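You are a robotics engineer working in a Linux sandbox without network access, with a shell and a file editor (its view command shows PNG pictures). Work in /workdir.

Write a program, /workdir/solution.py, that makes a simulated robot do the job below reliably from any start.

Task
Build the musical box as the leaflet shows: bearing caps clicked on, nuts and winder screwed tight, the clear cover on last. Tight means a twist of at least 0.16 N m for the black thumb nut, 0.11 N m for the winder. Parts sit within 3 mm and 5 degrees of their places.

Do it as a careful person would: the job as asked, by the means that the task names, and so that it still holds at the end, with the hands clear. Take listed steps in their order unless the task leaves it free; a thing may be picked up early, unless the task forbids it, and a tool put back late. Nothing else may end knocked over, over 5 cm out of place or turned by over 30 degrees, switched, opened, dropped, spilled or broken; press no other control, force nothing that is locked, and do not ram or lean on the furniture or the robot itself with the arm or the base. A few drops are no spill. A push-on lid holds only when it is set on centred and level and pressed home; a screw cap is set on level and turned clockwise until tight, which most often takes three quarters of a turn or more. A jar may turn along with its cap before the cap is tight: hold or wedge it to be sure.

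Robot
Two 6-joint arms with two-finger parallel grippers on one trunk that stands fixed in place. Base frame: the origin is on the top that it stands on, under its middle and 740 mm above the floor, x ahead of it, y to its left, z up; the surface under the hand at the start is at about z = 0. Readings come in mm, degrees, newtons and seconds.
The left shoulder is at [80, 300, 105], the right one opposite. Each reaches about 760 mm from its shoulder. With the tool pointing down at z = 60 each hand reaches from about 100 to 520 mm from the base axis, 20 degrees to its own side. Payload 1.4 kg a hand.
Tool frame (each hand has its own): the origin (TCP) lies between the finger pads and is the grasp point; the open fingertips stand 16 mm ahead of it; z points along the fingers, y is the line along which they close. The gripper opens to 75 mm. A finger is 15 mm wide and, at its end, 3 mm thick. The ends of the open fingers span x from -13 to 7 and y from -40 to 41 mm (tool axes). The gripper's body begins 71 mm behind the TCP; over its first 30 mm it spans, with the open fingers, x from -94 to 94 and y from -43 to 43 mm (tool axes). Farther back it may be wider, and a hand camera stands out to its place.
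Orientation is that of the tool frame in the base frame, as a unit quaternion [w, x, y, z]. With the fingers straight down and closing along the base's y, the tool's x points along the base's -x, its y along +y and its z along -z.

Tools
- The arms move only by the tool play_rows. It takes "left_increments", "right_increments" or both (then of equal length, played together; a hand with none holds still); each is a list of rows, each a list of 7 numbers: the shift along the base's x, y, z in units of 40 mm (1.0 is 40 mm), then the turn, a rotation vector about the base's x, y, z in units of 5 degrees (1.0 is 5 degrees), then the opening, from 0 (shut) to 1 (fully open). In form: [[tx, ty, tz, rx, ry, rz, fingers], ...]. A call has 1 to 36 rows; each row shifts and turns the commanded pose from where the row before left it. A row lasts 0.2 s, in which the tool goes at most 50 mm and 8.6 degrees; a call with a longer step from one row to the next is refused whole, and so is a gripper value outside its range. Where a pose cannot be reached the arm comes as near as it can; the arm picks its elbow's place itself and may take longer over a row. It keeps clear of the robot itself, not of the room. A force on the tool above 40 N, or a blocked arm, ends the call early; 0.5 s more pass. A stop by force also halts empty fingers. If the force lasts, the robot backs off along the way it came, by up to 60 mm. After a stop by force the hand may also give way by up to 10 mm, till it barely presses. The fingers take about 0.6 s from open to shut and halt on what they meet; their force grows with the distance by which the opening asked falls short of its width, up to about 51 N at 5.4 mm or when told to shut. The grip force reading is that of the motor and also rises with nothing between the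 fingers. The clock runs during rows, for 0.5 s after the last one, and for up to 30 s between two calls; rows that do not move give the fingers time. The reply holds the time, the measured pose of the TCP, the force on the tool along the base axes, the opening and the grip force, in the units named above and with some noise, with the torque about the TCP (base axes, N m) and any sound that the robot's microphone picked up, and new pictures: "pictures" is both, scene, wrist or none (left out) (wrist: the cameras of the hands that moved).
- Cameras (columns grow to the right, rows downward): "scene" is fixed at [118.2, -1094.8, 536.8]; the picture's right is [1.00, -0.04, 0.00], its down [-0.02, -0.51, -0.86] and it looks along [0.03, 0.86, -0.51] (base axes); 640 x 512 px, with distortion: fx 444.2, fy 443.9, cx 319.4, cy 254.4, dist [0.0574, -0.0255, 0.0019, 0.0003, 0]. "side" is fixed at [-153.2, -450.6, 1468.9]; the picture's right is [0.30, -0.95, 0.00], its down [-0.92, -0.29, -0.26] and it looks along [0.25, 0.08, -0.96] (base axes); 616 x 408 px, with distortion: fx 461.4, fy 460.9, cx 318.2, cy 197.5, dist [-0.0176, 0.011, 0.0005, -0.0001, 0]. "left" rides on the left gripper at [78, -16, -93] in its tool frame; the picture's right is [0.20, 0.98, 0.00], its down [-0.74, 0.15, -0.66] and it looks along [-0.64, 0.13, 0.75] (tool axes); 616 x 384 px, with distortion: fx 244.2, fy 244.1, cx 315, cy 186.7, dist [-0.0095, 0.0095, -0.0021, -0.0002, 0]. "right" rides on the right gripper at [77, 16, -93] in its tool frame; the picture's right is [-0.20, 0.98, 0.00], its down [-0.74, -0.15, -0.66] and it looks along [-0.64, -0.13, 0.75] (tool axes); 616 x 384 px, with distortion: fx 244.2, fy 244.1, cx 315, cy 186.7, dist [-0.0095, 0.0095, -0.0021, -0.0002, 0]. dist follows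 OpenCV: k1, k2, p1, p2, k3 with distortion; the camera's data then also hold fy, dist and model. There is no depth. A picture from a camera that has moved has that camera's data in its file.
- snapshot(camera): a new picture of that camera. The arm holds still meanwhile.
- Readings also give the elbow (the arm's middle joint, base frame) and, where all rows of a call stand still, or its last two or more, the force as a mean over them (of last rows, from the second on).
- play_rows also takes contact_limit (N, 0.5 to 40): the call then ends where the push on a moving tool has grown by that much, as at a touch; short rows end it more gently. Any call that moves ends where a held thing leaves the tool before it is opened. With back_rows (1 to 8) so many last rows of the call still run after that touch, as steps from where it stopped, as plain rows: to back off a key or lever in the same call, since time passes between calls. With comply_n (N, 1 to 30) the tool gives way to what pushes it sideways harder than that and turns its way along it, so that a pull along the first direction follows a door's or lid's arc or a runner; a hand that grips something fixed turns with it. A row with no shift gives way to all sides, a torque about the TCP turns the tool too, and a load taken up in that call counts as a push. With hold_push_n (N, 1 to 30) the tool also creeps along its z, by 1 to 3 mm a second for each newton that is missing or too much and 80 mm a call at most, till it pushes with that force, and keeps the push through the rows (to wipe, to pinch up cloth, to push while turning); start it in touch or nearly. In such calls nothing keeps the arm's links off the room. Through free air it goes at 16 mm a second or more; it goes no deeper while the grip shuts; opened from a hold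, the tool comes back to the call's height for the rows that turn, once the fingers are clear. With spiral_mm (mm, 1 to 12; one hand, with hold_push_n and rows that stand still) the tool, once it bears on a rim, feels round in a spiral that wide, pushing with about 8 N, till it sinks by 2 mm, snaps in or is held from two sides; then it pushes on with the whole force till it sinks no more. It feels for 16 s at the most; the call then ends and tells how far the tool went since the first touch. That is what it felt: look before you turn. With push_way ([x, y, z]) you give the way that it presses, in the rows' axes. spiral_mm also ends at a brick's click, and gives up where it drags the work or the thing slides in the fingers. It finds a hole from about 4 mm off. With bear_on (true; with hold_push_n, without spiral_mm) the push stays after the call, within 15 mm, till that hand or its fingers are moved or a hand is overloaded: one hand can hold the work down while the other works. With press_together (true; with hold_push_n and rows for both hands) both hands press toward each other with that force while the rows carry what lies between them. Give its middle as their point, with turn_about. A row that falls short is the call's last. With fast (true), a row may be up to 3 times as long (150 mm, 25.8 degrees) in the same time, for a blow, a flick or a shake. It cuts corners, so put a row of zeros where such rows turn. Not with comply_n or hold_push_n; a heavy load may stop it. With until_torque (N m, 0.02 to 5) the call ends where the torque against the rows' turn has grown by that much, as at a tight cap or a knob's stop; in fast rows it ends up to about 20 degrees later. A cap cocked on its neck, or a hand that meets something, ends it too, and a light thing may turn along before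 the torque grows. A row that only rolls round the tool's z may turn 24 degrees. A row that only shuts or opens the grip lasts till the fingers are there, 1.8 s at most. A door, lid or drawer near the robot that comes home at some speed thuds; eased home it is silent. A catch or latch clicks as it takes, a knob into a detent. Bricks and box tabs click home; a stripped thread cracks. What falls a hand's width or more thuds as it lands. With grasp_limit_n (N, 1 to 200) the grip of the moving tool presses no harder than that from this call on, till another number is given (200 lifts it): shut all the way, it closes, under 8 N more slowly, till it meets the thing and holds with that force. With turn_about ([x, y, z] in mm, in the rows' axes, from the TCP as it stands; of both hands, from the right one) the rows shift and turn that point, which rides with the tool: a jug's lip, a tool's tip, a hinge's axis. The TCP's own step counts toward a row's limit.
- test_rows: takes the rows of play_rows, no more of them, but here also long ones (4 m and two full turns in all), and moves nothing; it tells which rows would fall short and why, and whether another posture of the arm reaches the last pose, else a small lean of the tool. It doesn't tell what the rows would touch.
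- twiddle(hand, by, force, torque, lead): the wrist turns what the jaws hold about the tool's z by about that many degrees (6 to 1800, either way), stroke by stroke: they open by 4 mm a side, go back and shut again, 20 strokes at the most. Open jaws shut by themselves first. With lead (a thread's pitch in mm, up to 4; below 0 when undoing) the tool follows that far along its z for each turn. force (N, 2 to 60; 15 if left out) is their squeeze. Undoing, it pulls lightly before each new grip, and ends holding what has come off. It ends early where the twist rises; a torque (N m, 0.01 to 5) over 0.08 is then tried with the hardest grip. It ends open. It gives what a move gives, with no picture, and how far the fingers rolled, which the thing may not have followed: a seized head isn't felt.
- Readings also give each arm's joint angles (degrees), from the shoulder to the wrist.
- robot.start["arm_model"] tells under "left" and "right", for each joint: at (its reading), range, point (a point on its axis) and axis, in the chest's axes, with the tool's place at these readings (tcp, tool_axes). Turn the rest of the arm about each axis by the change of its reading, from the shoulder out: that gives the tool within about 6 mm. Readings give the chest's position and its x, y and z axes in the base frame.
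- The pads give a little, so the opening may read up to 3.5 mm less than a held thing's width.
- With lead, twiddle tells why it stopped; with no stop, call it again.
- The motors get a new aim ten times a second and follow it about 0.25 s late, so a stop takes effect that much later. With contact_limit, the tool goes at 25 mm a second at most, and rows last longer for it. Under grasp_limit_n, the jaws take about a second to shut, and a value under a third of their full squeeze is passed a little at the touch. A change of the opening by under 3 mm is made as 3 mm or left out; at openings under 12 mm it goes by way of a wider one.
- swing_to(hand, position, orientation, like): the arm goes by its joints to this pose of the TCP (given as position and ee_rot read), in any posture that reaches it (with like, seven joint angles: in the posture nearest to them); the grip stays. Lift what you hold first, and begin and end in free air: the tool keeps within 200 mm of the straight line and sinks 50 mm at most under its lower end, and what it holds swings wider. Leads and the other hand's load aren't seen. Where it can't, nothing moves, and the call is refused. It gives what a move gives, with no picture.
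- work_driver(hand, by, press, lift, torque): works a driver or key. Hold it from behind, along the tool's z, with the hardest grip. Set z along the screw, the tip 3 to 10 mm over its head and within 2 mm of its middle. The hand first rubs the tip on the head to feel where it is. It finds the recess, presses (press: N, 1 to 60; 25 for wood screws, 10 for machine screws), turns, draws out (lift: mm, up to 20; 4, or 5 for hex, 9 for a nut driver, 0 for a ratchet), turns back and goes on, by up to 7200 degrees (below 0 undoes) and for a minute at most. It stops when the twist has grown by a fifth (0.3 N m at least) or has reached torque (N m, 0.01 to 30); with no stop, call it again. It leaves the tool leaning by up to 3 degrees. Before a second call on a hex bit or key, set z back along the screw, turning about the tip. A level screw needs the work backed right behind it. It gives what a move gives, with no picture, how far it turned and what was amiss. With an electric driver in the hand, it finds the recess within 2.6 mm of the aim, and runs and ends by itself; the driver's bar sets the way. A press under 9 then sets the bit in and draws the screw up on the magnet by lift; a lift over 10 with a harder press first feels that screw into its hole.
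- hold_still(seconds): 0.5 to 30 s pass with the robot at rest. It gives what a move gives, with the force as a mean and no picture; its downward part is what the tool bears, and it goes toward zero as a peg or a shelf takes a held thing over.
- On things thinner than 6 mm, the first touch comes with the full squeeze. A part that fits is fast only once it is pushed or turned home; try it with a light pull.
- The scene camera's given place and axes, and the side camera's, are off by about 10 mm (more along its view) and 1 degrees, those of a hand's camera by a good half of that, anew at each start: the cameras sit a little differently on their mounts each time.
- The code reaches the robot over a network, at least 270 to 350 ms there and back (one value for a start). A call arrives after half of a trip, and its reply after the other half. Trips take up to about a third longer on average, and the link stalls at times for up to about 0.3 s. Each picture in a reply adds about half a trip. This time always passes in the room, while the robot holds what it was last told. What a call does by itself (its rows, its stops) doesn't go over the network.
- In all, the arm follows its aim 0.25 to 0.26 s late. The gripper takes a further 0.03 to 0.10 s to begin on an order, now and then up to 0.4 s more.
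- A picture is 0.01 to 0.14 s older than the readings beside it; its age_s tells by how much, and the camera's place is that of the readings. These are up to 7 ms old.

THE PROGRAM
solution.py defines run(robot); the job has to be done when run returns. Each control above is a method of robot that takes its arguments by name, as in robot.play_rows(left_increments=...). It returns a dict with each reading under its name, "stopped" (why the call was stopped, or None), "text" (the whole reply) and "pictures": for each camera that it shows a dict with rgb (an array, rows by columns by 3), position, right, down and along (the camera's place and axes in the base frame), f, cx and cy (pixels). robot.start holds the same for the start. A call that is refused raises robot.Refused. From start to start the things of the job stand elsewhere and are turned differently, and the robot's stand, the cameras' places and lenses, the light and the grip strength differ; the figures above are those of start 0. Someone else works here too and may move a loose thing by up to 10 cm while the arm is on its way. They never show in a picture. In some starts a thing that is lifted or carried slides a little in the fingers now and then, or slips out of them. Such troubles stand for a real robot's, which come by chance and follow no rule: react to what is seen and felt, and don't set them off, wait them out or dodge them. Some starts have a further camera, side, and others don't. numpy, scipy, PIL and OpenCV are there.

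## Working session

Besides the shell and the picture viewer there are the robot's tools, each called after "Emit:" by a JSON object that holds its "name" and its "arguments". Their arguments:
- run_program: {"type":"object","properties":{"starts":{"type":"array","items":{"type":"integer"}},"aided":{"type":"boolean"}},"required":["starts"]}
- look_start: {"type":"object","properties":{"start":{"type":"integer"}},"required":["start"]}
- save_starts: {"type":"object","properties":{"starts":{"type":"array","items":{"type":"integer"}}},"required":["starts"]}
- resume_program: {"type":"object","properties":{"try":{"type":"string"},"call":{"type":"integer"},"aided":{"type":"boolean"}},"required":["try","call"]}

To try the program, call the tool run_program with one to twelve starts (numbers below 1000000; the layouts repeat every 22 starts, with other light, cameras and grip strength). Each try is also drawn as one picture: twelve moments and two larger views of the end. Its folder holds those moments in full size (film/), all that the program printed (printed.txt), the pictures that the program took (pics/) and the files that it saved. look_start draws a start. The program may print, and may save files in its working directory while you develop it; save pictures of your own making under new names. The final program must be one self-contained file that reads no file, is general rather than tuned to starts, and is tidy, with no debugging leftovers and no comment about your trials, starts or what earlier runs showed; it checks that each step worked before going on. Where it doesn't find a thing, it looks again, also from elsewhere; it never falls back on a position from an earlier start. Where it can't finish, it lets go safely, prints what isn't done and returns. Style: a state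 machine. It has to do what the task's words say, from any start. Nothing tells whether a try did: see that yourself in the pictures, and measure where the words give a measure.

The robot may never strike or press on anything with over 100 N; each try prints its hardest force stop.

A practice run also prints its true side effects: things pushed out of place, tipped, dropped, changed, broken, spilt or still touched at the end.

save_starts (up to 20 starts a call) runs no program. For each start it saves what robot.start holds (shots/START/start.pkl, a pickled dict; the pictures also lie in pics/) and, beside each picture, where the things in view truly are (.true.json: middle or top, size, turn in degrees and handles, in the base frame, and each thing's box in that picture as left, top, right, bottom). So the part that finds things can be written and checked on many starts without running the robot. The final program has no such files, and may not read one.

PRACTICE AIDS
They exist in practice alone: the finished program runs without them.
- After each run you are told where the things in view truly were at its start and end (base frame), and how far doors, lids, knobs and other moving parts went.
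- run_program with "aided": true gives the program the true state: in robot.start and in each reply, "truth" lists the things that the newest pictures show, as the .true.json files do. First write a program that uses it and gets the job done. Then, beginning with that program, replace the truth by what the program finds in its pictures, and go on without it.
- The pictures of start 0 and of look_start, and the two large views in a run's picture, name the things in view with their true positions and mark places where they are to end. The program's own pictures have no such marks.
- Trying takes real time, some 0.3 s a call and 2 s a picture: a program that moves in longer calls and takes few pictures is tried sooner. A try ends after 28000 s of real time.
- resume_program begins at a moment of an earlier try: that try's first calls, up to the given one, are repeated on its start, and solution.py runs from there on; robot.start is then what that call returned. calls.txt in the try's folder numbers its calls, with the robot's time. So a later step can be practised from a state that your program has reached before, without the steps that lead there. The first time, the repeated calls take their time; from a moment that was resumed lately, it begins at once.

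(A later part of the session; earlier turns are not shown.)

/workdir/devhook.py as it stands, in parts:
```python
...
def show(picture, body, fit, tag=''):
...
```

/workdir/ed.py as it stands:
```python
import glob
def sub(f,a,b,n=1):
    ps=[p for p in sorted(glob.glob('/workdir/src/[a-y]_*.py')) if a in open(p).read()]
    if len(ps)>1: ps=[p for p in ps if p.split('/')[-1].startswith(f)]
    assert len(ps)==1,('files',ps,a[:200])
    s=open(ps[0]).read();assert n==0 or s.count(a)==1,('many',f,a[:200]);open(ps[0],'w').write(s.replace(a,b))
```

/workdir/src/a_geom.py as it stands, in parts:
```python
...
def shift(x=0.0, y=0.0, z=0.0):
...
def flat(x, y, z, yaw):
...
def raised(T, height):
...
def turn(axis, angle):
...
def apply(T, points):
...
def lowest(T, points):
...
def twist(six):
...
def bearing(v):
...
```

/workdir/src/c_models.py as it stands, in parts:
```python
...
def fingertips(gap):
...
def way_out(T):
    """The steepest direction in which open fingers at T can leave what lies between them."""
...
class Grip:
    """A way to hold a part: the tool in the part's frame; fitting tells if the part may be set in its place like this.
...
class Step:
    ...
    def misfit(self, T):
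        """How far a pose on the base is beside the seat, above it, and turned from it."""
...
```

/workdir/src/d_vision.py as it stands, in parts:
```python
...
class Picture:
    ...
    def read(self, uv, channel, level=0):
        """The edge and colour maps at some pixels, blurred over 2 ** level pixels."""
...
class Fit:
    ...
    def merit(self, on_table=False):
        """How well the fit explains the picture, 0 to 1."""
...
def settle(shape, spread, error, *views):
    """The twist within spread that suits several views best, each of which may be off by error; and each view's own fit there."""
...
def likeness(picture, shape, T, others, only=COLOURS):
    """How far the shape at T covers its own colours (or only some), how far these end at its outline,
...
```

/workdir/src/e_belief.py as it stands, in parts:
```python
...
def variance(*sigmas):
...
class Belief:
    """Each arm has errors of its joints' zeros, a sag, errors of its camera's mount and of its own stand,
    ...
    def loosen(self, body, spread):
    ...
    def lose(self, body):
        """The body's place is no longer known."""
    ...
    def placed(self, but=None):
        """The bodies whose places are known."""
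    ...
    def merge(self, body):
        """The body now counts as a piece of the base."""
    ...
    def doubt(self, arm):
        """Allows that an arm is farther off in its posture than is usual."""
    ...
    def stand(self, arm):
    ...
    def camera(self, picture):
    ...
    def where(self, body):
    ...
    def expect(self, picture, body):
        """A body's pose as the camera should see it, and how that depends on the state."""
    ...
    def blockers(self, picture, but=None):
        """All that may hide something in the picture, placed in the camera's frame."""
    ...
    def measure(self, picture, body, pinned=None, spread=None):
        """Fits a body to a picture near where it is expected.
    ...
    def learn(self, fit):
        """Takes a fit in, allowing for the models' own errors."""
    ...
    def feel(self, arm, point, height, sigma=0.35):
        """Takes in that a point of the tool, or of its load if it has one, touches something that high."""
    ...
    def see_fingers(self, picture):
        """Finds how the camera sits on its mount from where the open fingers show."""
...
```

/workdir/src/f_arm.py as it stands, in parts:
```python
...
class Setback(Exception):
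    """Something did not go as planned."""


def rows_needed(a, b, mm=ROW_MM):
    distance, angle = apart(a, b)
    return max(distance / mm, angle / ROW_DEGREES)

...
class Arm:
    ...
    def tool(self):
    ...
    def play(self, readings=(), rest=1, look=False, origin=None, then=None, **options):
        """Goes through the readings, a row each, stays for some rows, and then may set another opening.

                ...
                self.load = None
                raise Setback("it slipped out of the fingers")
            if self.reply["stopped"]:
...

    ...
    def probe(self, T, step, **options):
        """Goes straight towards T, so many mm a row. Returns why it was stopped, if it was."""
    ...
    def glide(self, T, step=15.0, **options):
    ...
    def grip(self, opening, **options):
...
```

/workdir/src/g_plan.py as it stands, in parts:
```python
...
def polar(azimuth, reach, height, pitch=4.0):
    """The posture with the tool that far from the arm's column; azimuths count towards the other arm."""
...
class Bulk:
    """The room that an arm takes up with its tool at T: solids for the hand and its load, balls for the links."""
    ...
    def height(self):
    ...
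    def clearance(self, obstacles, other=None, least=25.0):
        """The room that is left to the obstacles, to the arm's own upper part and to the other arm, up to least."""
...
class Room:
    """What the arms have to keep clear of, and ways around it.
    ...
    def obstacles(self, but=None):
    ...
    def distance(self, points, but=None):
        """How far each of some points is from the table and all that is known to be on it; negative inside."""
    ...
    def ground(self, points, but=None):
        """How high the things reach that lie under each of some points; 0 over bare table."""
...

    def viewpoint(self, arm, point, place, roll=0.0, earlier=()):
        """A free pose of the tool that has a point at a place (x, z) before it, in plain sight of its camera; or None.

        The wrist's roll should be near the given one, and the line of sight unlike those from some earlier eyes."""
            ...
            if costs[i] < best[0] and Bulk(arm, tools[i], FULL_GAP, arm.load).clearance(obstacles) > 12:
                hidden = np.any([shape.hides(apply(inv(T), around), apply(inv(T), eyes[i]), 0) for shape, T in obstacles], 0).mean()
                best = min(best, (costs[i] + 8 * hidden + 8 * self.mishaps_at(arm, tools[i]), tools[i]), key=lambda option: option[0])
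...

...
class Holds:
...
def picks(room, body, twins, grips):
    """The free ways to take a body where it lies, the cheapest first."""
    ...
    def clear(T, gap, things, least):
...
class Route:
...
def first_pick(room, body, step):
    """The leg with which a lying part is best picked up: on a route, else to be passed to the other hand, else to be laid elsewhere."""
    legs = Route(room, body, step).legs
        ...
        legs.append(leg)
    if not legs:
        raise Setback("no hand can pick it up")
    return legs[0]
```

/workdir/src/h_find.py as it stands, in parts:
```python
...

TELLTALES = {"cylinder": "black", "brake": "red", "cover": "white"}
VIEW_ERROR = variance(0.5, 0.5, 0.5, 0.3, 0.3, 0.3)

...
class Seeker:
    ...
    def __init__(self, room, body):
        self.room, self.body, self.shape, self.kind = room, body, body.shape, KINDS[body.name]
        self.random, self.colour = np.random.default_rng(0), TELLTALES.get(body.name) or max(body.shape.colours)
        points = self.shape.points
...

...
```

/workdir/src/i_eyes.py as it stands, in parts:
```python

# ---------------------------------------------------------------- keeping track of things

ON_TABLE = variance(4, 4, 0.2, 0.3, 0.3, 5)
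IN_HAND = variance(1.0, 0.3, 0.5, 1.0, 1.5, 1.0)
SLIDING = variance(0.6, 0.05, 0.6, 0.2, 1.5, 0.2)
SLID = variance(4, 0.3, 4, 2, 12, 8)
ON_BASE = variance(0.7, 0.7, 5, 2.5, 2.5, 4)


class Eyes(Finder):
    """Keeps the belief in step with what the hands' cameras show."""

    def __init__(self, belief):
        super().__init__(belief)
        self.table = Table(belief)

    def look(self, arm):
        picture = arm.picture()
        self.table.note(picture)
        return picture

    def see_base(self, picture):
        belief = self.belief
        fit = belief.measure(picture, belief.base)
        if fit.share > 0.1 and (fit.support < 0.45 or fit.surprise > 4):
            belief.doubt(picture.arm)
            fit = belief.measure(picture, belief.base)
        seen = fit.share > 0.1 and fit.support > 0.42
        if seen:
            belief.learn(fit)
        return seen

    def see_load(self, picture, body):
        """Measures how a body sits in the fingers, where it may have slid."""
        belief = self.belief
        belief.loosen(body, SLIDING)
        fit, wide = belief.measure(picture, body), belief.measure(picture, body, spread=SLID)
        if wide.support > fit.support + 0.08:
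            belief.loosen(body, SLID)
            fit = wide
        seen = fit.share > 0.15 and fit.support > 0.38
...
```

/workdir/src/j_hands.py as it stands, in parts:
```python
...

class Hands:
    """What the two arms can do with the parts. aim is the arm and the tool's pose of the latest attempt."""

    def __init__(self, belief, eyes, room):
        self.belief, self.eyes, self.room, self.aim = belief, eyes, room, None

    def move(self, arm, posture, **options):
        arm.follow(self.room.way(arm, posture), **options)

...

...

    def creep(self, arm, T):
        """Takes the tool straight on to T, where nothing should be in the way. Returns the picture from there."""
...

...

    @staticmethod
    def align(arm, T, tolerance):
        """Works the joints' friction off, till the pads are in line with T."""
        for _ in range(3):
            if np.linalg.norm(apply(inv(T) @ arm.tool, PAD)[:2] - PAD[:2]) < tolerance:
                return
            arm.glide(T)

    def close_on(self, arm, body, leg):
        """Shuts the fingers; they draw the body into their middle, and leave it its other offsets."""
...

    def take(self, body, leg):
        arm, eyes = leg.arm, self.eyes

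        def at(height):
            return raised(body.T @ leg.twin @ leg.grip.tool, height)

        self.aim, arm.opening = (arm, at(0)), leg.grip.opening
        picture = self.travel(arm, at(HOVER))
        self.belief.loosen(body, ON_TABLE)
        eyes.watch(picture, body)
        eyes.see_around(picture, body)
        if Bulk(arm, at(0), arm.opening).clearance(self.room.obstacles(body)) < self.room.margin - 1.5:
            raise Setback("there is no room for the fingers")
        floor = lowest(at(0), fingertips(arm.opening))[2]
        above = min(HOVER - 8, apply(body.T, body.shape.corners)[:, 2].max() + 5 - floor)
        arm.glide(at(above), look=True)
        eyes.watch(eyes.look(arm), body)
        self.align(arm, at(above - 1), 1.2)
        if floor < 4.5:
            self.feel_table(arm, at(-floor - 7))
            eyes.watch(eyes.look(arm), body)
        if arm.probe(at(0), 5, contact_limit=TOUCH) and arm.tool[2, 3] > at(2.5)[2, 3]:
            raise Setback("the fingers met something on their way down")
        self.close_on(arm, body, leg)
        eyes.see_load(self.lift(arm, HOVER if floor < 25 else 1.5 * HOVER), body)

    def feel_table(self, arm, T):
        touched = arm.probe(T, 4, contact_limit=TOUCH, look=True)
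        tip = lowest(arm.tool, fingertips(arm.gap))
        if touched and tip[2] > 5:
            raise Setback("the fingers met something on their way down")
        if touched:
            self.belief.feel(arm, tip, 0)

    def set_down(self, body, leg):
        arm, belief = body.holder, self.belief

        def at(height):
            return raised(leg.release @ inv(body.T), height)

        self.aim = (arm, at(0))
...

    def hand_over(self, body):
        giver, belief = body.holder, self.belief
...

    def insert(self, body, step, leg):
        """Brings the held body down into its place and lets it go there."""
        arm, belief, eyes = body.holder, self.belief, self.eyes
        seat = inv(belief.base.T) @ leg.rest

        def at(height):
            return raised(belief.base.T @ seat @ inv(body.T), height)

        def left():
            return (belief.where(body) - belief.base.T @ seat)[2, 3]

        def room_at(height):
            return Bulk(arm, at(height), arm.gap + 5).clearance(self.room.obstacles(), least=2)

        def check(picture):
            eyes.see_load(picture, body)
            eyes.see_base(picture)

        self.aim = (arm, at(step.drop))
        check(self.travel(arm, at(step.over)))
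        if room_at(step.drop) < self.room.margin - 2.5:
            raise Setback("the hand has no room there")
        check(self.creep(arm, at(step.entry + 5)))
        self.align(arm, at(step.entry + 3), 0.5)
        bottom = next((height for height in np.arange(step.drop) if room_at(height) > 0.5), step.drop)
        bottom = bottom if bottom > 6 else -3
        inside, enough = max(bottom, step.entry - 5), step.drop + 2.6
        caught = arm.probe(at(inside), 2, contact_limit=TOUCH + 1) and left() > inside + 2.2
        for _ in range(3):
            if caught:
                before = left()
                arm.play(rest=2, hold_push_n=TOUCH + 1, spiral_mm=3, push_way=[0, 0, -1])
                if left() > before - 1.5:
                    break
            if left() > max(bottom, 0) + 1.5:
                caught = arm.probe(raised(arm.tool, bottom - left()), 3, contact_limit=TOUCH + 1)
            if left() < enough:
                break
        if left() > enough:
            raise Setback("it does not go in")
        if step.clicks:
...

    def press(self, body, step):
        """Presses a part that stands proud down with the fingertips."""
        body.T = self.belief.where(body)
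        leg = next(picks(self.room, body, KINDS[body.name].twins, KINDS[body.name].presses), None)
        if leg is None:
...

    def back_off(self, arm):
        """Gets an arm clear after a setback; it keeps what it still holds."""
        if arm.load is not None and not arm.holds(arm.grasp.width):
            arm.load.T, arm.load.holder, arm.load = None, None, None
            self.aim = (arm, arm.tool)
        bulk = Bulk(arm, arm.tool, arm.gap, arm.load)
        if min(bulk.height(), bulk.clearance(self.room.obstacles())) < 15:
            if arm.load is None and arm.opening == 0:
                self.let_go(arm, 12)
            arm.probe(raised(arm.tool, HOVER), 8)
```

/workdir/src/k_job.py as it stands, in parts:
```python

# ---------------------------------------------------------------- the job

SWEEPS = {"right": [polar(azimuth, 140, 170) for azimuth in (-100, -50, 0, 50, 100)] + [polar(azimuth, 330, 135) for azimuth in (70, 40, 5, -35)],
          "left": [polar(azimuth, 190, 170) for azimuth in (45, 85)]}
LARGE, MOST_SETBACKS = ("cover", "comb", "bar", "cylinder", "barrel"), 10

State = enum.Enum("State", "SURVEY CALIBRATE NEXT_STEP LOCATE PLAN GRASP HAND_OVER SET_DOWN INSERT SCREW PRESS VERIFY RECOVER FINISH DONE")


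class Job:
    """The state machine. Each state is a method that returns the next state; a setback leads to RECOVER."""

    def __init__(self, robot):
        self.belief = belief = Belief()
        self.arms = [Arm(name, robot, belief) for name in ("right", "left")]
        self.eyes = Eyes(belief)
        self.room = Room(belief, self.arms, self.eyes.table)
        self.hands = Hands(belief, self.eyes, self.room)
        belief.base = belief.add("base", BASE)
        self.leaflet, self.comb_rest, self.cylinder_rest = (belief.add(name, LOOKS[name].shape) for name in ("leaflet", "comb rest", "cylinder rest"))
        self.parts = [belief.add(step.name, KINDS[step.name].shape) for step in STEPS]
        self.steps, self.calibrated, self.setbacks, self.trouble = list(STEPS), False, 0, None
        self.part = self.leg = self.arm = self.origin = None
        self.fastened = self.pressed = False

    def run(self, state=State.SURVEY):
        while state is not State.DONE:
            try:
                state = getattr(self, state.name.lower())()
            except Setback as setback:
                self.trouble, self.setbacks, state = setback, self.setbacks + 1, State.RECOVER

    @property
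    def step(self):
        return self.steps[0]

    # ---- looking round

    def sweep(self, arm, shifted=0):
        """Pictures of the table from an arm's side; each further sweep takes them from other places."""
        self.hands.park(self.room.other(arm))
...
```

```bash
cd /workdir && cat > /tmp/e4.py <<'EOF'
from ed import sub
sub('g', '''    def viewpoint(self, arm, point, place, roll=0.0, earlier=()):
        """A free pose of the tool that has a point at a place (x, z) before it, in plain sight of its camera; or None.
''', '''    def viewpoint(self, arm, point, place, roll=0.0, earlier=(), body=None):
        """A free pose of the tool that has a point of some body at a place (x, z) before it, in plain sight of its camera; or None.
''')
sub('g', '''eyes[i]), 0) for shape, T in obstacles], 0).mean()''', '''eyes[i]), 0) for shape, T in self.obstacles(body)], 0).mean()''')
sub('f', '''    """Something did not go as planned."""
''', '''    """Something did not go as planned."""


class Slip(Setback):
    """A part has left the fingers."""
''')
sub('f', '''raise Setback("it slipped out of the fingers")''', '''raise Slip("it slipped out of the fingers")''')
sub('h', '''TELLTALES = {"cylinder": "black", "brake": "red", "cover": "white"}
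''', '''TELLTALES = {"cylinder": "black", "cap": "steel", "comb": "steel", "bar": "copper", "nut": "black", "barrel": "blue",
             "winder": "steel", "brake": "red", "wheel": "white", "cover": "white"}
''')
sub('h', '''TELLTALES.get(body.name) or max(body.shape.colours)''', '''TELLTALES[body.name]''')

open('/workdir/src/i_eyes.py', 'w').write('''

# ---------------------------------------------------------------- keeping track of things

ON_TABLE = variance(4, 4, 0.2, 0.3, 0.3, 5)
NUDGED = variance(0.4, 0.4, 0.05, 0.02, 0.02, 0.15)
IN_HAND = variance(1.0, 0.3, 0.5, 1.0, 1.5, 1.0)
SLIDING = variance(0.6, 0.05, 0.6, 0.2, 1.5, 0.2)
SLID = variance(4, 0.3, 4, 2, 12, 8)
ON_BASE = variance(0.7, 0.7, 5, 2.5, 2.5, 4)


class Eyes(Finder):
    """Keeps the belief in step with what the hands' cameras show. misses counts the pictures in a row that lacked the base."""

    def __init__(self, belief):
        super().__init__(belief)
        self.table, self.misses = Table(belief), 0

    def look(self, arm):
        picture = arm.picture()
        self.table.note(picture)
        return picture

    def see_base(self, picture):
        """Measures the base. Tells if it shows where it is believed to be."""
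        belief = self.belief
        fit = belief.measure(picture, belief.base)
        if fit.share > 0.07 and (fit.support < 0.42 or fit.surprise > 4.5):
            belief.doubt(picture.arm)
            belief.loosen(belief.base, ON_TABLE / 4)
            fit = belief.measure(picture, belief.base)
        seen = fit.share > 0.07 and fit.support > 0.38
        if seen:
            belief.learn(fit)
        self.misses = 0 if seen else self.misses + (fit.share > 0.07)
        return seen

    def see_load(self, picture, body):
        """Measures how a body sits in the fingers, where it may have slid. Tells if it shows there."""
        belief = self.belief
        belief.loosen(body, SLIDING)
        fit, wide = belief.measure(picture, body), belief.measure(picture, body, spread=SLID)
        if wide.support - 0.02 * wide.surprise ** 2 > fit.support + 0.05 or fit.support < min(0.42, wide.support - 0.1):
            belief.loosen(body, SLID)
            fit = wide
        seen = fit.share > 0.15 and fit.support > 0.38
        if seen:
            belief.learn(fit)
            self.check_ends(picture, body)
        return seen

    def see_lying(self, picture, body, least=0.6):
        """Measures a body where it is believed to lie. Tells if it is there."""
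        fit = self.belief.measure(picture, body)
        seen = fit.merit() > least * LOOKS[body.name].least
        if seen:
            self.belief.learn(fit)
        return seen

    def see_around(self, picture, point, reach, but):
        """Measures the things within some reach of a point."""
        for other in self.belief.placed(but):
            loose = other.name != "leaflet" and other.holder is None and other.seat is None
            if loose and other.shape.distance(apply(inv(other.T), [point]))[0] < reach:
                if other is self.belief.base:
                    self.see_base(picture)
                else:
                    self.belief.loosen(other, ON_TABLE / 4)
                    self.see_lying(picture, other, 0.9)

    def watch(self, picture, body):
        """Measures the body that is about to be taken, and looks for it nearby if it isn't there."""
        if not self.see_lying(picture, body):
            self.belief.lose(body)
            self.find([body], [picture], lambda places: np.linalg.norm(places - body.last, axis=1) < 150)
            raise Setback("it is not where it was")
        self.check_ends(picture, body)

    def check_ends(self, picture, body):
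        """Makes sure that the cylinder's gear is at the end where it is believed to be."""
        if body.name == "cylinder":
            T, others = self.belief.expect(picture, body)[0], self.belief.blockers(picture, body)
            here, there = (likeness(picture, CYLINDER, T @ shift(x) @ twin, others, ["black"])[0] for x, twin in zip((0, -4), HALF))
            if there > here + 0.25:
                self.belief.put(body, body.T @ HALF[1], IN_HAND * 9 if body.holder else ON_TABLE, body.holder)
                raise Setback("its gear is at the other end")

    def inspect(self, picture, body, views):
        """Where a body that was set on the base is seen to be, in the base's frame; None if it doesn't show there.

        The picture joins the earlier views of it."""
        self.see_base(picture)
        views.append((picture, self.belief.expect(picture, body)[0], self.belief.blockers(picture, body)))
        move, fits = settle(body.shape, body.own(ON_BASE), VIEW_ERROR / 3, *views)
        shown = [fit.support > 0.4 and likeness(fit.picture, body.shape, fit.T, fit.others)[0] > 0.25 for fit in fits if fit.share > 0.15]
        return body.seat @ twist(move) if sum(shown) > 0.4 * len(shown) else None
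''')

s = open('/workdir/src/j_hands.py').read()
def between_(a, b, new):
    global s
    i, j = s.index(a), s.index(b) if b else len(s)
    s = s[:i] + new + s[j:]
between_('class Hands:', '    def move(self', '''class Hands:
    """What the two arms can do with the parts. aim is the arm and the tool's pose of the latest attempt."""

    def __init__(self, belief, eyes, room):
        self.belief, self.eyes, self.room, self.aim, self.hindered = belief, eyes, room, None, False

''')
between_('    def creep(self', '    def creep(self', '''    def look_at(self, point, place, body, earlier):
        """One more picture of a point of a body, from elsewhere than the earlier ones, if it can by the arm that is at work."""
        eyes = [self.belief.camera(picture)[:3, 3] for picture in earlier]
        for arm in sorted(self.room.arms, key=lambda arm: -np.abs(arm.joints - PARKED).max()):
            T = self.room.viewpoint(arm, point, place, 0, eyes, body)
            if T is not None:
                self.aim = (arm, T)
                return self.travel(arm, T)
        return None

''')
between_('    @staticmethod\n    def align', '    def close_on', '''    @staticmethod
    def align(arm, T, tolerance):
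        """Works the joints' friction off, till the pads are in line with T."""
        for _ in range(3):
            if np.linalg.norm(apply(inv(T) @ arm.tool, PAD)[:2] - PAD[:2]) > tolerance:
                arm.probe(T, 5, contact_limit=3 * TOUCH)

''')
between_('    def take(self', '    def hand_over', '''    def take(self, body, leg):
        arm, eyes = leg.arm, self.eyes

        def at(height):
            T = body.T @ leg.twin @ leg.grip.tool
            return shift(*height * way_out(T)) @ T

        self.aim, arm.opening = (arm, at(0)), leg.grip.opening
        picture = self.travel(arm, at(HOVER))
        self.belief.loosen(body, ON_TABLE)
        eyes.watch(picture, body)
        eyes.see_around(picture, apply(at(0), PAD), 70, body)
        if Bulk(arm, at(0), arm.opening).clearance(self.room.obstacles(body)) < self.room.margin - 1.5:
            raise Setback("there is no room for the fingers")
        tips = apply(at(0), fingertips(arm.opening))
        floor = tips[:, 2].min()
        above = min(HOVER - 8, apply(body.T, body.shape.corners)[:, 2].max() + 5 - floor)
        arm.glide(at(above), look=True)
        eyes.watch(eyes.look(arm), body)
        try:
            self.align(arm, at(above - 1), 1.2)
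            if floor < 4.5 and not self.room.ground(tips, body).any():
                self.feel_table(arm, at(-floor - 7))
                eyes.watch(eyes.look(arm), body)
            if arm.probe(at(0), 5, contact_limit=TOUCH) and arm.tool[2, 3] > at(2.5)[2, 3]:
                raise Setback("the fingers met something on their way down")
            self.close_on(arm, body, leg)
        except Setback:
            self.belief.lose(body)
            raise
        eyes.see_load(self.lift(arm, HOVER if floor < 25 else 1.5 * HOVER), body)

    def feel_table(self, arm, T):
        touched = arm.probe(T, 4, contact_limit=TOUCH, look=True)
        tip = lowest(arm.tool, fingertips(arm.gap))
        if touched and tip[2] > 5:
            raise Setback("the fingers met something on their way down")
        if touched:
            self.belief.feel(arm, tip, 0)

    def set_down(self, body, leg):
        """Puts the held body on the table. If it touches too early at two places running, it hangs lower than is believed."""
        arm, belief = body.holder, self.belief

        def at(height):
            return raised(leg.release @ inv(body.T), height)

        self.aim = (arm, at(0))
        if self.eyes.see_load(self.travel(arm, at(20)), body) and not self.hindered:
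            arm.glide(at(4), 10)
        arm.probe(at(-8), 2, contact_limit=TOUCH - 1)
        off = belief.where(body)[:3, 3] - leg.release[:3, 3]
        self.hindered = off[2] > 3 and not self.hindered
        if self.hindered:
            raise Setback("something is in the way of putting it down")
        belief.put(body, shift(*off[:2]) @ leg.rest, ON_TABLE)
        self.let_go(arm, 11)
        self.eyes.watch(self.lift(arm), body)

''')
between_('    def hand_over', '    def insert', '''    def hand_over(self, body, leg):
        giver, taker, belief = body.holder, leg.arm, self.belief

        def at(back):
            return belief.where(body) @ leg.twin @ leg.grip.tool @ shift(z=-back)

        self.aim = (giver, leg.release @ inv(body.T))
        self.eyes.see_load(self.travel(*self.aim), body)
        taker.opening = leg.grip.opening
        picture = self.travel(taker, at(STAND_OFF), alone=False)
        held = body.T
        try:
            belief.loosen(body, variance(*[1.5] * 6))
            self.eyes.see_lying(picture, body)
            self.eyes.see_lying(self.creep(taker, at(18)), body)
            self.align(taker, at(16), 0.8)
            taker.glide(at(0), 4, contact_limit=TOUCH)
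            self.close_on(taker, body, leg)
        except Setback:
            belief.put(body, held, IN_HAND, giver)
            taker.grip(leg.grip.opening)
            taker.glide(taker.tool @ shift(z=-STAND_OFF))
            raise
        self.let_go(giver)
        giver.glide(giver.tool @ shift(z=-STAND_OFF))
        self.park(giver)
        self.eyes.see_load(self.eyes.look(taker), body)

''')
between_('    def insert', '    def press', '''    def insert(self, body, step, leg):
        """Brings the held body down into its place and lets it go there."""
        arm, belief, eyes = body.holder, self.belief, self.eyes
        seat = inv(belief.base.T) @ leg.rest

        def at(height, x=0.0, y=step.beside):
            return belief.base.T @ shift(x, y, height) @ seat @ inv(body.T)

        def off():
            return (inv(belief.base.T) @ belief.where(body) - seat)[:3, 3]

        def room_at(height):
            return Bulk(arm, at(height), arm.gap + 5).clearance(self.room.obstacles(), least=2)

        def check(picture):
            return np.array([eyes.see_load(picture, body), eyes.see_base(picture)])

        def sink(height):
            """Goes straight down. Tells if the part was caught before that height."""
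            return arm.probe(raised(arm.tool, height - off()[2]), 2.5, contact_limit=TOUCH + 1) and off()[2] > max(height + 2.2, enough)

        self.aim, enough = (arm, at(step.drop)), step.drop + 2.6
        belief.loosen(belief.base, NUDGED)
        seen = check(self.travel(arm, at(step.over)))
        if room_at(step.drop) < self.room.margin - 2.5:
            raise Setback("the hand has no room there")
        self.align(arm, at(step.over - 1), 1.2)
        load_seen, base_seen = seen | check(self.creep(arm, at(step.entry + 5)))
        if not load_seen:
            arm.grasp = Grip(arm.grasp.tool, arm.grasp.width, fitting=False)
        if not (load_seen and base_seen):
            raise Setback("the way into its place is not to be seen")
        bottom = next((height for height in np.arange(step.drop) if room_at(height) > 0.5), step.drop)
        bottom = bottom if bottom > 6 else -3
        inside = max(bottom, step.entry - 5)
        self.align(arm, at(step.entry + 3), 0.5)
        caught = arm.probe(at(inside), 2, contact_limit=TOUCH + 1) and off()[2] > inside + 2.2
        for x, width in ((1.5, 4), (-1.5, 4), (3, 6), (-3, 8)):
            if caught and step.clicks:
                arm.glide(at(step.entry + 3, x), 4)
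                self.align(arm, at(step.entry + 2, x), 0.6)
            elif caught:
                arm.play(rest=2, hold_push_n=TOUCH + 1, spiral_mm=width, push_way=[0, 0, -1])
            caught = off()[2] > max(bottom, 0) + 1.5 and sink(bottom)
            if not caught:
                break
        if off()[2] > enough or np.linalg.norm(off()[:2]) > (2.6 if step.clicks else 5):
            raise Setback("it does not go in")
        if step.clicks:
            self.push_home(arm, step)
            if not arm.clicks and not arm.probe(at(step.entry + 5), 2, contact_limit=2 * TOUCH):
                raise Setback("it does not click")
        elif step.beside:
            arm.probe(at(off()[2], y=-step.beside), 1, contact_limit=2 * TOUCH)
        belief.seat(body, raised(seat, off()[2]) if step.thread else seat)
        self.let_go(arm)

    @staticmethod
    def push_home(arm, step):
        """Pushes down, and harder and harder on a part that has yet to click."""
        for force in CLICK_FORCES if step.clicks else (2 * TOUCH,):
            if not (step.clicks and arm.clicks):
                arm.probe(raised(arm.tool, -step.drop - 8 - force / 2), 2, contact_limit=force)

''')
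s = s.replace('''        body.T = self.belief.where(body)
        leg = next(picks(''', '''        leg = next(picks(''')
s = s.replace('''        self.aim, arm.opening = (arm, at(0)), leg.grip.opening
        self.eyes.see_base(self.travel(arm, at(HOVER)))
        arm.glide(at(step.drop + 5))
        self.align(arm, at(step.drop + 4), 0.8)
        self.push_home(arm, step)
        return arm
''', '''        self.aim, arm.opening, arm.clicks = (arm, at(0)), leg.grip.opening, 0
        self.eyes.see_base(self.travel(arm, at(HOVER)))
        arm.glide(at(8))
        self.align(arm, at(7), 0.8)
        arm.probe(at(-3), 2, contact_limit=TOUCH)
        self.push_home(arm, step)
        return arm
''')
between_('    def back_off', None, '''    def back_off(self, arm):
        """Gets an arm clear after a setback; it keeps its load, and lets go of anything else."""
        if arm.load is None and arm.opening == 0 and arm.gap > 1.5:
            self.let_go(arm, 12)
        if arm.tool[2, 3] < 125 or Bulk(arm, arm.tool, arm.gap, arm.load).clearance(self.room.obstacles()) < 15:
            arm.probe(raised(arm.tool, HOVER), 8)
        elif arm.load is not None:
            arm.play()
''')
open('/workdir/src/j_hands.py', 'w').write(s)

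open('/workdir/src/k_job.py', 'w').write('''

# ---------------------------------------------------------------- the job

SWEEPS = {"right": [polar(azimuth, 140, 170) for azimuth in (-100, -50, 0, 50, 100)] + [polar(azimuth, 330, 135) for azimuth in (70, 40, 5, -35)],
          "left": [polar(azimuth, 190, 170) for azimuth in (45, 85)]}
LARGE, MOST_SETBACKS = ("cover", "comb", "bar", "cylinder", "barrel"), 14
TOLERANCE = np.array([3.0, 3.0, 5.0])

State = enum.Enum("State", "SURVEY CALIBRATE FIND_BASE NEXT_STEP LOCATE SEARCH PLAN GRASP HAND_OVER SET_DOWN INSERT SCREW PRESS VERIFY "
                           "RECOVER FINISH DONE")


class Progress:
    """How one step of the leaflet has gone so far."""

    def __init__(self):
        self.setbacks = self.searches = self.detours = self.presses = self.faults = 0
        self.fastened, self.trouble = False, None


class Job:
    """The state machine. Each state is a method that returns the next state; a setback leads to RECOVER."""

    def __init__(self, robot):
        self.belief = belief = Belief()
        self.arms = [Arm(name, robot, belief) for name in ("right", "left")]
        self.eyes = Eyes(belief)
        self.room = Room(belief, self.arms, self.eyes.table)
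        self.hands = Hands(belief, self.eyes, self.room)
        belief.base = belief.add("base", BASE)
        self.leaflet, self.comb_rest, self.cylinder_rest = (belief.add(name, LOOKS[name].shape) for name in ("leaflet", "comb rest", "cylinder rest"))
        self.parts = [belief.add(step.name, KINDS[step.name].shape) for step in STEPS]
        self.steps, self.progress, self.calibrated = list(STEPS), Progress(), False
        self.part = self.leg = self.arm = None

    def run(self, state=State.SURVEY):
        while state is not State.DONE:
            try:
                state = getattr(self, state.name.lower())()
            except Exception as trouble:
                self.progress.trouble, state = trouble, State.RECOVER
                self.progress.setbacks += 1

    @property
    def step(self):
        return self.steps[0]

    # ---- looking round

    def sweep(self, arm, shifted=0):
        """Pictures of the table from an arm's side; each further sweep takes them from other places."""
        self.hands.park(self.room.other(arm))
        pictures, arm.opening = [], 0.0
        for posture in SWEEPS[arm.name]:
            self.hands.move(arm, posture + np.array([-9 * (shifted % 3), 0, 0, 0, 0, 20 * (-1) ** shifted]) * (shifted > 0), look=True)
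            pictures.append(self.eyes.look(arm))
        return pictures

    def among_parts(self, places):
        """Which of some places are those where the kit's parts may lie."""
        base = self.belief.base.T
        return self.eyes.table.holds(places) & (places[:, 1] < base[1, 3] + 130) & (places[:, 0] < base[0, 3] + 250)

    def find_parts(self, pictures):
        """Looks for the large things first, as they hide the small ones."""
        self.eyes.find([part for part in self.parts if part.name in LARGE], pictures, self.among_parts)
        comb, cylinder = (next(part.T for part in self.parts if part.name == name) for name in ("comb", "cylinder"))
        for rest, T, offset in ((self.comb_rest, comb, 20), (self.cylinder_rest, cylinder, 0)):
            if rest.T is None and T is not None:
                self.eyes.try_at(rest, flat(*apply(T, (offset, 0, 0))[:2], 0, bearing(T[:, 0])), pictures)
        self.eyes.find([self.comb_rest, self.cylinder_rest], pictures, self.among_parts)
        self.eyes.find(self.parts, pictures, self.among_parts)

    def survey(self):
        belief, eyes = self.belief, self.eyes
        for arm in self.arms:
            if arm.gap > FULL_GAP - 2:
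                belief.see_fingers(arm.picture())
        pictures = [picture for arm in self.arms[::-1] for picture in self.sweep(arm, self.progress.setbacks)]
        eyes.find([belief.base], pictures, lambda places: places[:, 0] > -60)
        if belief.base.T is None:
            raise Setback("the base is not to be seen")
        for picture in pictures:
            eyes.table.note(picture)
        eyes.find([self.leaflet], pictures, lambda places: places[:, 0] > belief.base.T[0, 3] + 200)
        self.find_parts(pictures)
        if self.leaflet.T is None:
            edge = max(apply(body.T, body.shape.corners)[:, 0].max() for body in belief.placed())
            belief.put(self.leaflet, shift(edge + 15, belief.base.T[1, 3] - 200), ON_TABLE)
        self.leaflet.shape = LEAFLET_WALL
        self.room.fixtures.append((NEIGHBOURS, shift(*belief.base.T[:2, 3])))
        return State.CALIBRATE

    def calibrate(self):
        """Each arm looks at the base with its wrist turned in several ways, which tells how far off its readings are."""
        for arm in self.arms:
            seen = 0
            for y, roll in ((-45, -70), (45, -20), (-45, 30), (45, 75), (0, -45), (0, 50)):
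                point = apply(self.belief.base.T, (-10, y * arm.side, 40))
                T = self.room.viewpoint(arm, point, (-20, 100), roll, body=self.belief.base) if seen < 4 else None
                if T is not None:
                    self.hands.aim = (arm, T)
                    picture = self.hands.travel(arm, T)
                    seen += self.eyes.see_base(picture)
                    self.eyes.find([part for part in self.parts if part.name == "cover"], [picture], self.among_parts)
        self.calibrated = True
        return State.NEXT_STEP

    def find_base(self):
        """Looks for the base, which does not show where it was."""
        base, was = self.belief.base, self.belief.base.T
        pictures = [picture for arm in self.arms if arm.load is None for picture in self.sweep(arm, self.progress.setbacks)]
        self.belief.lose(base)
        self.eyes.find([base], pictures, lambda places: np.linalg.norm(places - base.last, axis=1) < 160)
        if base.T is None:
            self.belief.put(base, was, ON_TABLE)
        self.eyes.misses = 0
        return self.resume()

    # ---- one step of the leaflet

    def next_step(self):
        self.part, self.progress, self.room.margin = None, Progress(), 1.0
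        self.room.mishaps.clear()
        return State.LOCATE if self.steps else State.FINISH

    def locate(self):
        """Chooses the part for the step. One that has just been lost is sought first."""
        loose = [part for part in self.parts if part.name == self.step.name and part.seat is None]
        known = [part for part in loose if part.T is not None]
        if self.part is not None and self.part.T is None and self.progress.searches < 2:
            return State.SEARCH
        if self.part not in known or self.progress.setbacks % 4 == 3:
            self.part = next((part for part in known if part is not self.part), (known or loose)[0])
        return State.PLAN if known else State.SEARCH

    def search(self):
        """Looks for the part round the place where it was lost, or else all over the table."""
        part, progress, seeker = self.part, self.progress, Seeker(self.room, self.part)
        progress.searches += 1
        if part.last is not None and progress.searches % 3:
            middle, pictures = part.last * (1, 1, 0), []
            for _ in range(1 + progress.searches % 3):
                self.look_again(middle, (-10, 125 + min(part.shape.radius, 70)), pictures, 150)
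            points = voxels(middle + (-220, -220, 3), middle + (220, 220, 125), 5).reshape(-1, 3)
        else:
            pictures = [picture for arm in self.arms for picture in self.sweep(arm, progress.searches)]
            self.eyes.find([other for other in self.parts if other.last is None], pictures, self.among_parts)
            points = voxels((-60, -740, 3), (600, 400, 125), 6).reshape(-1, 3)
        clues, points, passed = [Clues(self.room, picture, part) for picture in pictures], points[self.eyes.table.holds(points)], []
        while part.T is None and len(passed) < 3 and (point := seeker.spot(clues, points, passed)) is not None:
            passed.append(point)
            self.look_closely(seeker, point, clues)
        self.eyes.find([part], pictures, self.among_parts)
        if part.T is None:
            raise Setback("it is not to be found")
        progress.searches, seen = 0, inv(self.belief.base.T) @ part.T
        if self.begun(seen):
            self.belief.seat(part, seen)
            return self.judge(seen)
        return State.PLAN

    def look_again(self, point, place, pictures, reach):
        """Adds a picture of a point to some others, and measures the things within some reach of it. Tells if it could."""
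        picture = self.hands.look_at(point, place, self.part, pictures)
        if picture is not None:
            self.eyes.see_around(picture, point, reach, self.part)
            pictures.append(picture)
        return picture is not None

    def look_closely(self, seeker, point, clues):
        """Looks at a likely point from three sides, and enters the part if it is there."""
        pictures, close = [], []
        while len(pictures) < 3 and self.look_again(point, close_up(self.part), pictures, 40 + seeker.outer):
            close.append(Clues(self.room, pictures[-1], self.part))
            point = seeker.spot(clues + close, voxels(point - 25, point + 25, 2).reshape(-1, 3))
            if point is None:
                return
        seeker.enter(close if len(close) > 1 else clues + close, point)

    def plan(self):
        part, holder, room = self.part, self.part.holder, self.room
        if holder is None:
            self.leg = first_pick(room, part, self.step)
            if self.leg is None:
                room.margin = max(0.0, room.margin - 0.5)
                self.belief.lose(part)
                raise Setback("no hand can pick it up")
            return State.GRASP
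        self.leg = next(iter(Route(room, part, self.step).legs), None)
        if self.leg is not None:
            return State.INSERT if self.leg.last else State.SET_DOWN
        if holder.grasp not in KINDS[part.name].grips:
            self.leg = meeting(room, holder, part, Grip(inv(part.T), holder.grasp.width))
            if self.leg is not None:
                return State.HAND_OVER
        self.leg, room.margin = way_down(room, part), max(0.0, room.margin - 0.5)
        return State.SET_DOWN

    def grasp(self):
        self.hands.take(self.part, self.leg)
        return State.PLAN

    def hand_over(self):
        self.hands.hand_over(self.part, self.leg)
        return State.PLAN

    def set_down(self):
        self.hands.set_down(self.part, self.leg)
        self.progress.detours += 1
        if self.progress.detours > 4:
            raise Setback("no hand can take it to its place")
        return State.PLAN

    def insert(self):
        self.arm, self.progress.presses = self.part.holder, 0
        self.arm.clicks = 0
        self.hands.insert(self.part, self.step, self.leg)
        self.progress.fastened = self.step.clicks and self.arm.clicks > 0
        self.hands.lift(self.arm)
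        return State.SCREW if self.step.thread else State.VERIFY

    def screw(self):
        self.arm = self.hands.screw(self.part, self.step)
        self.progress.fastened = True
        self.hands.lift(self.arm)
        return State.VERIFY

    def press(self):
        self.progress.presses += 1
        self.arm = self.hands.press(self.part, self.step)
        self.progress.fastened |= self.step.clicks and self.arm.clicks > 0
        self.hands.lift(self.arm)
        return State.VERIFY

    def verify(self):
        """Looks, if need be from several sides, where the part sits."""
        part, views = self.part, []
        seen = self.eyes.inspect(self.eyes.look(self.arm or self.arms[0]), part, views)
        while len(views) < 4 and (seen is None or (self.step.misfit(seen) / TOLERANCE).max() > 0.35 + 0.1 * len(views)):
            picture = self.hands.look_at(apply(self.belief.where(part), part.shape.centre), close_up(part), part, [view[0] for view in views])
            if picture is None:
                break
            seen = self.eyes.inspect(picture, part, views)
        if seen is None and not self.progress.fastened:
            self.belief.lose(part)
            raise Setback("it is not to be seen in its place")
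        return self.judge(part.seat if seen is None else seen)

    def begun(self, seen):
        """Whether a part that is seen at some pose on the base has at least begun to go into its seat."""
        return (self.step.misfit(seen) < (4, self.step.entry, 12)).all()

    def judge(self, seen):
        """Ends the step if the part, seen at some pose on the base, sits well and is fast. Else tells what to do about it."""
        part, step, progress = self.part, self.step, self.progress
        presses = KINDS[part.name].presses and progress.presses < 1 + step.clicks
        fast = progress.fastened or not (step.thread or step.clicks and presses)
        well = (step.misfit(seen) / TOLERANCE).max() < min(1.0, (0.6 if presses else 0.8) + 0.1 * progress.faults)
        if fast and well or progress.fastened and progress.faults > 1:
            self.belief.seat(part, step.seat @ turn(2, bearing(seen[:, 0]) - bearing(step.seat[:, 0]) if step.axis is Z else 0))
            self.belief.merge(part)
            self.steps.pop(0)
            return State.NEXT_STEP
        progress.faults += 1
        if progress.fastened and not (step.thread or presses):
            return State.VERIFY
        if progress.fastened or self.begun(seen) and (step.thread or presses):
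            self.belief.seat(part, seen)
            return State.SCREW if step.thread else State.PRESS
        self.belief.put(part, self.belief.base.T @ seen, ON_BASE / 4)
        raise Setback("it does not sit in its place")

    # ---- when something goes wrong, and at the end

    def recover(self):
        if self.hands.aim is not None and not isinstance(self.progress.trouble, Slip):
            self.room.mishaps.append(self.hands.aim)
        self.hands.aim = None
        if self.progress.setbacks > MOST_SETBACKS:
            return State.FINISH
        for arm in self.arms:
            self.hands.back_off(arm)
        return State.FIND_BASE if self.calibrated and self.eyes.misses > 2 else self.resume()

    def resume(self):
        """The state with which the work goes on."""
        if not self.calibrated:
            return State.SURVEY if self.leaflet.shape is LEAFLET else State.CALIBRATE
        if self.part is not None and self.part.seat is not None:
            return State.VERIFY
        return State.PLAN if self.part is not None and self.part.holder else State.LOCATE

    def finish(self):
        """Puts down what a hand still holds, takes both hands away and tells how things stand."""
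        for arm in self.arms:
            for action in (self.hands.back_off, self.unload, self.unload, self.hands.park):
                try:
                    action(arm)
                except Exception as trouble:
                    print(f"While the {arm.name} arm got clear: {trouble}.")
        if self.steps:
            print(f"Not done: {', '.join(step.name for step in self.steps)}. Stopped at the {self.step.name}: {self.progress.trouble}.")
        else:
            print("The musical box is built.")
        return State.DONE

    def unload(self, arm):
        if arm.load is not None:
            self.hands.set_down(arm.load, way_down(self.room, arm.load))


def run(robot):
    Job(robot).run()
''')
sub('k', '''class Progress:''', '''def close_up(body):
    """The place before the tool at which a body shows large and whole."""
    return 25, 35 + min(body.shape.radius, 70)


class Progress:''')
sub('g', '''    """The leg with which a lying part is best picked up: on a route, else to be passed to the other hand, else to be laid elsewhere."""''',
 '''    """The leg, if any, with which a lying part is best picked up: on a route, else for the other hand, else to be laid elsewhere."""''')
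sub('g', '''    if not legs:
        raise Setback("no hand can pick it up")
    return legs[0]
''', '''    return next(iter(legs), None)
''')
EOF
PYTHONPATH=/workdir python3 /tmp/e4.py && echo ok
```

```text
ok
```

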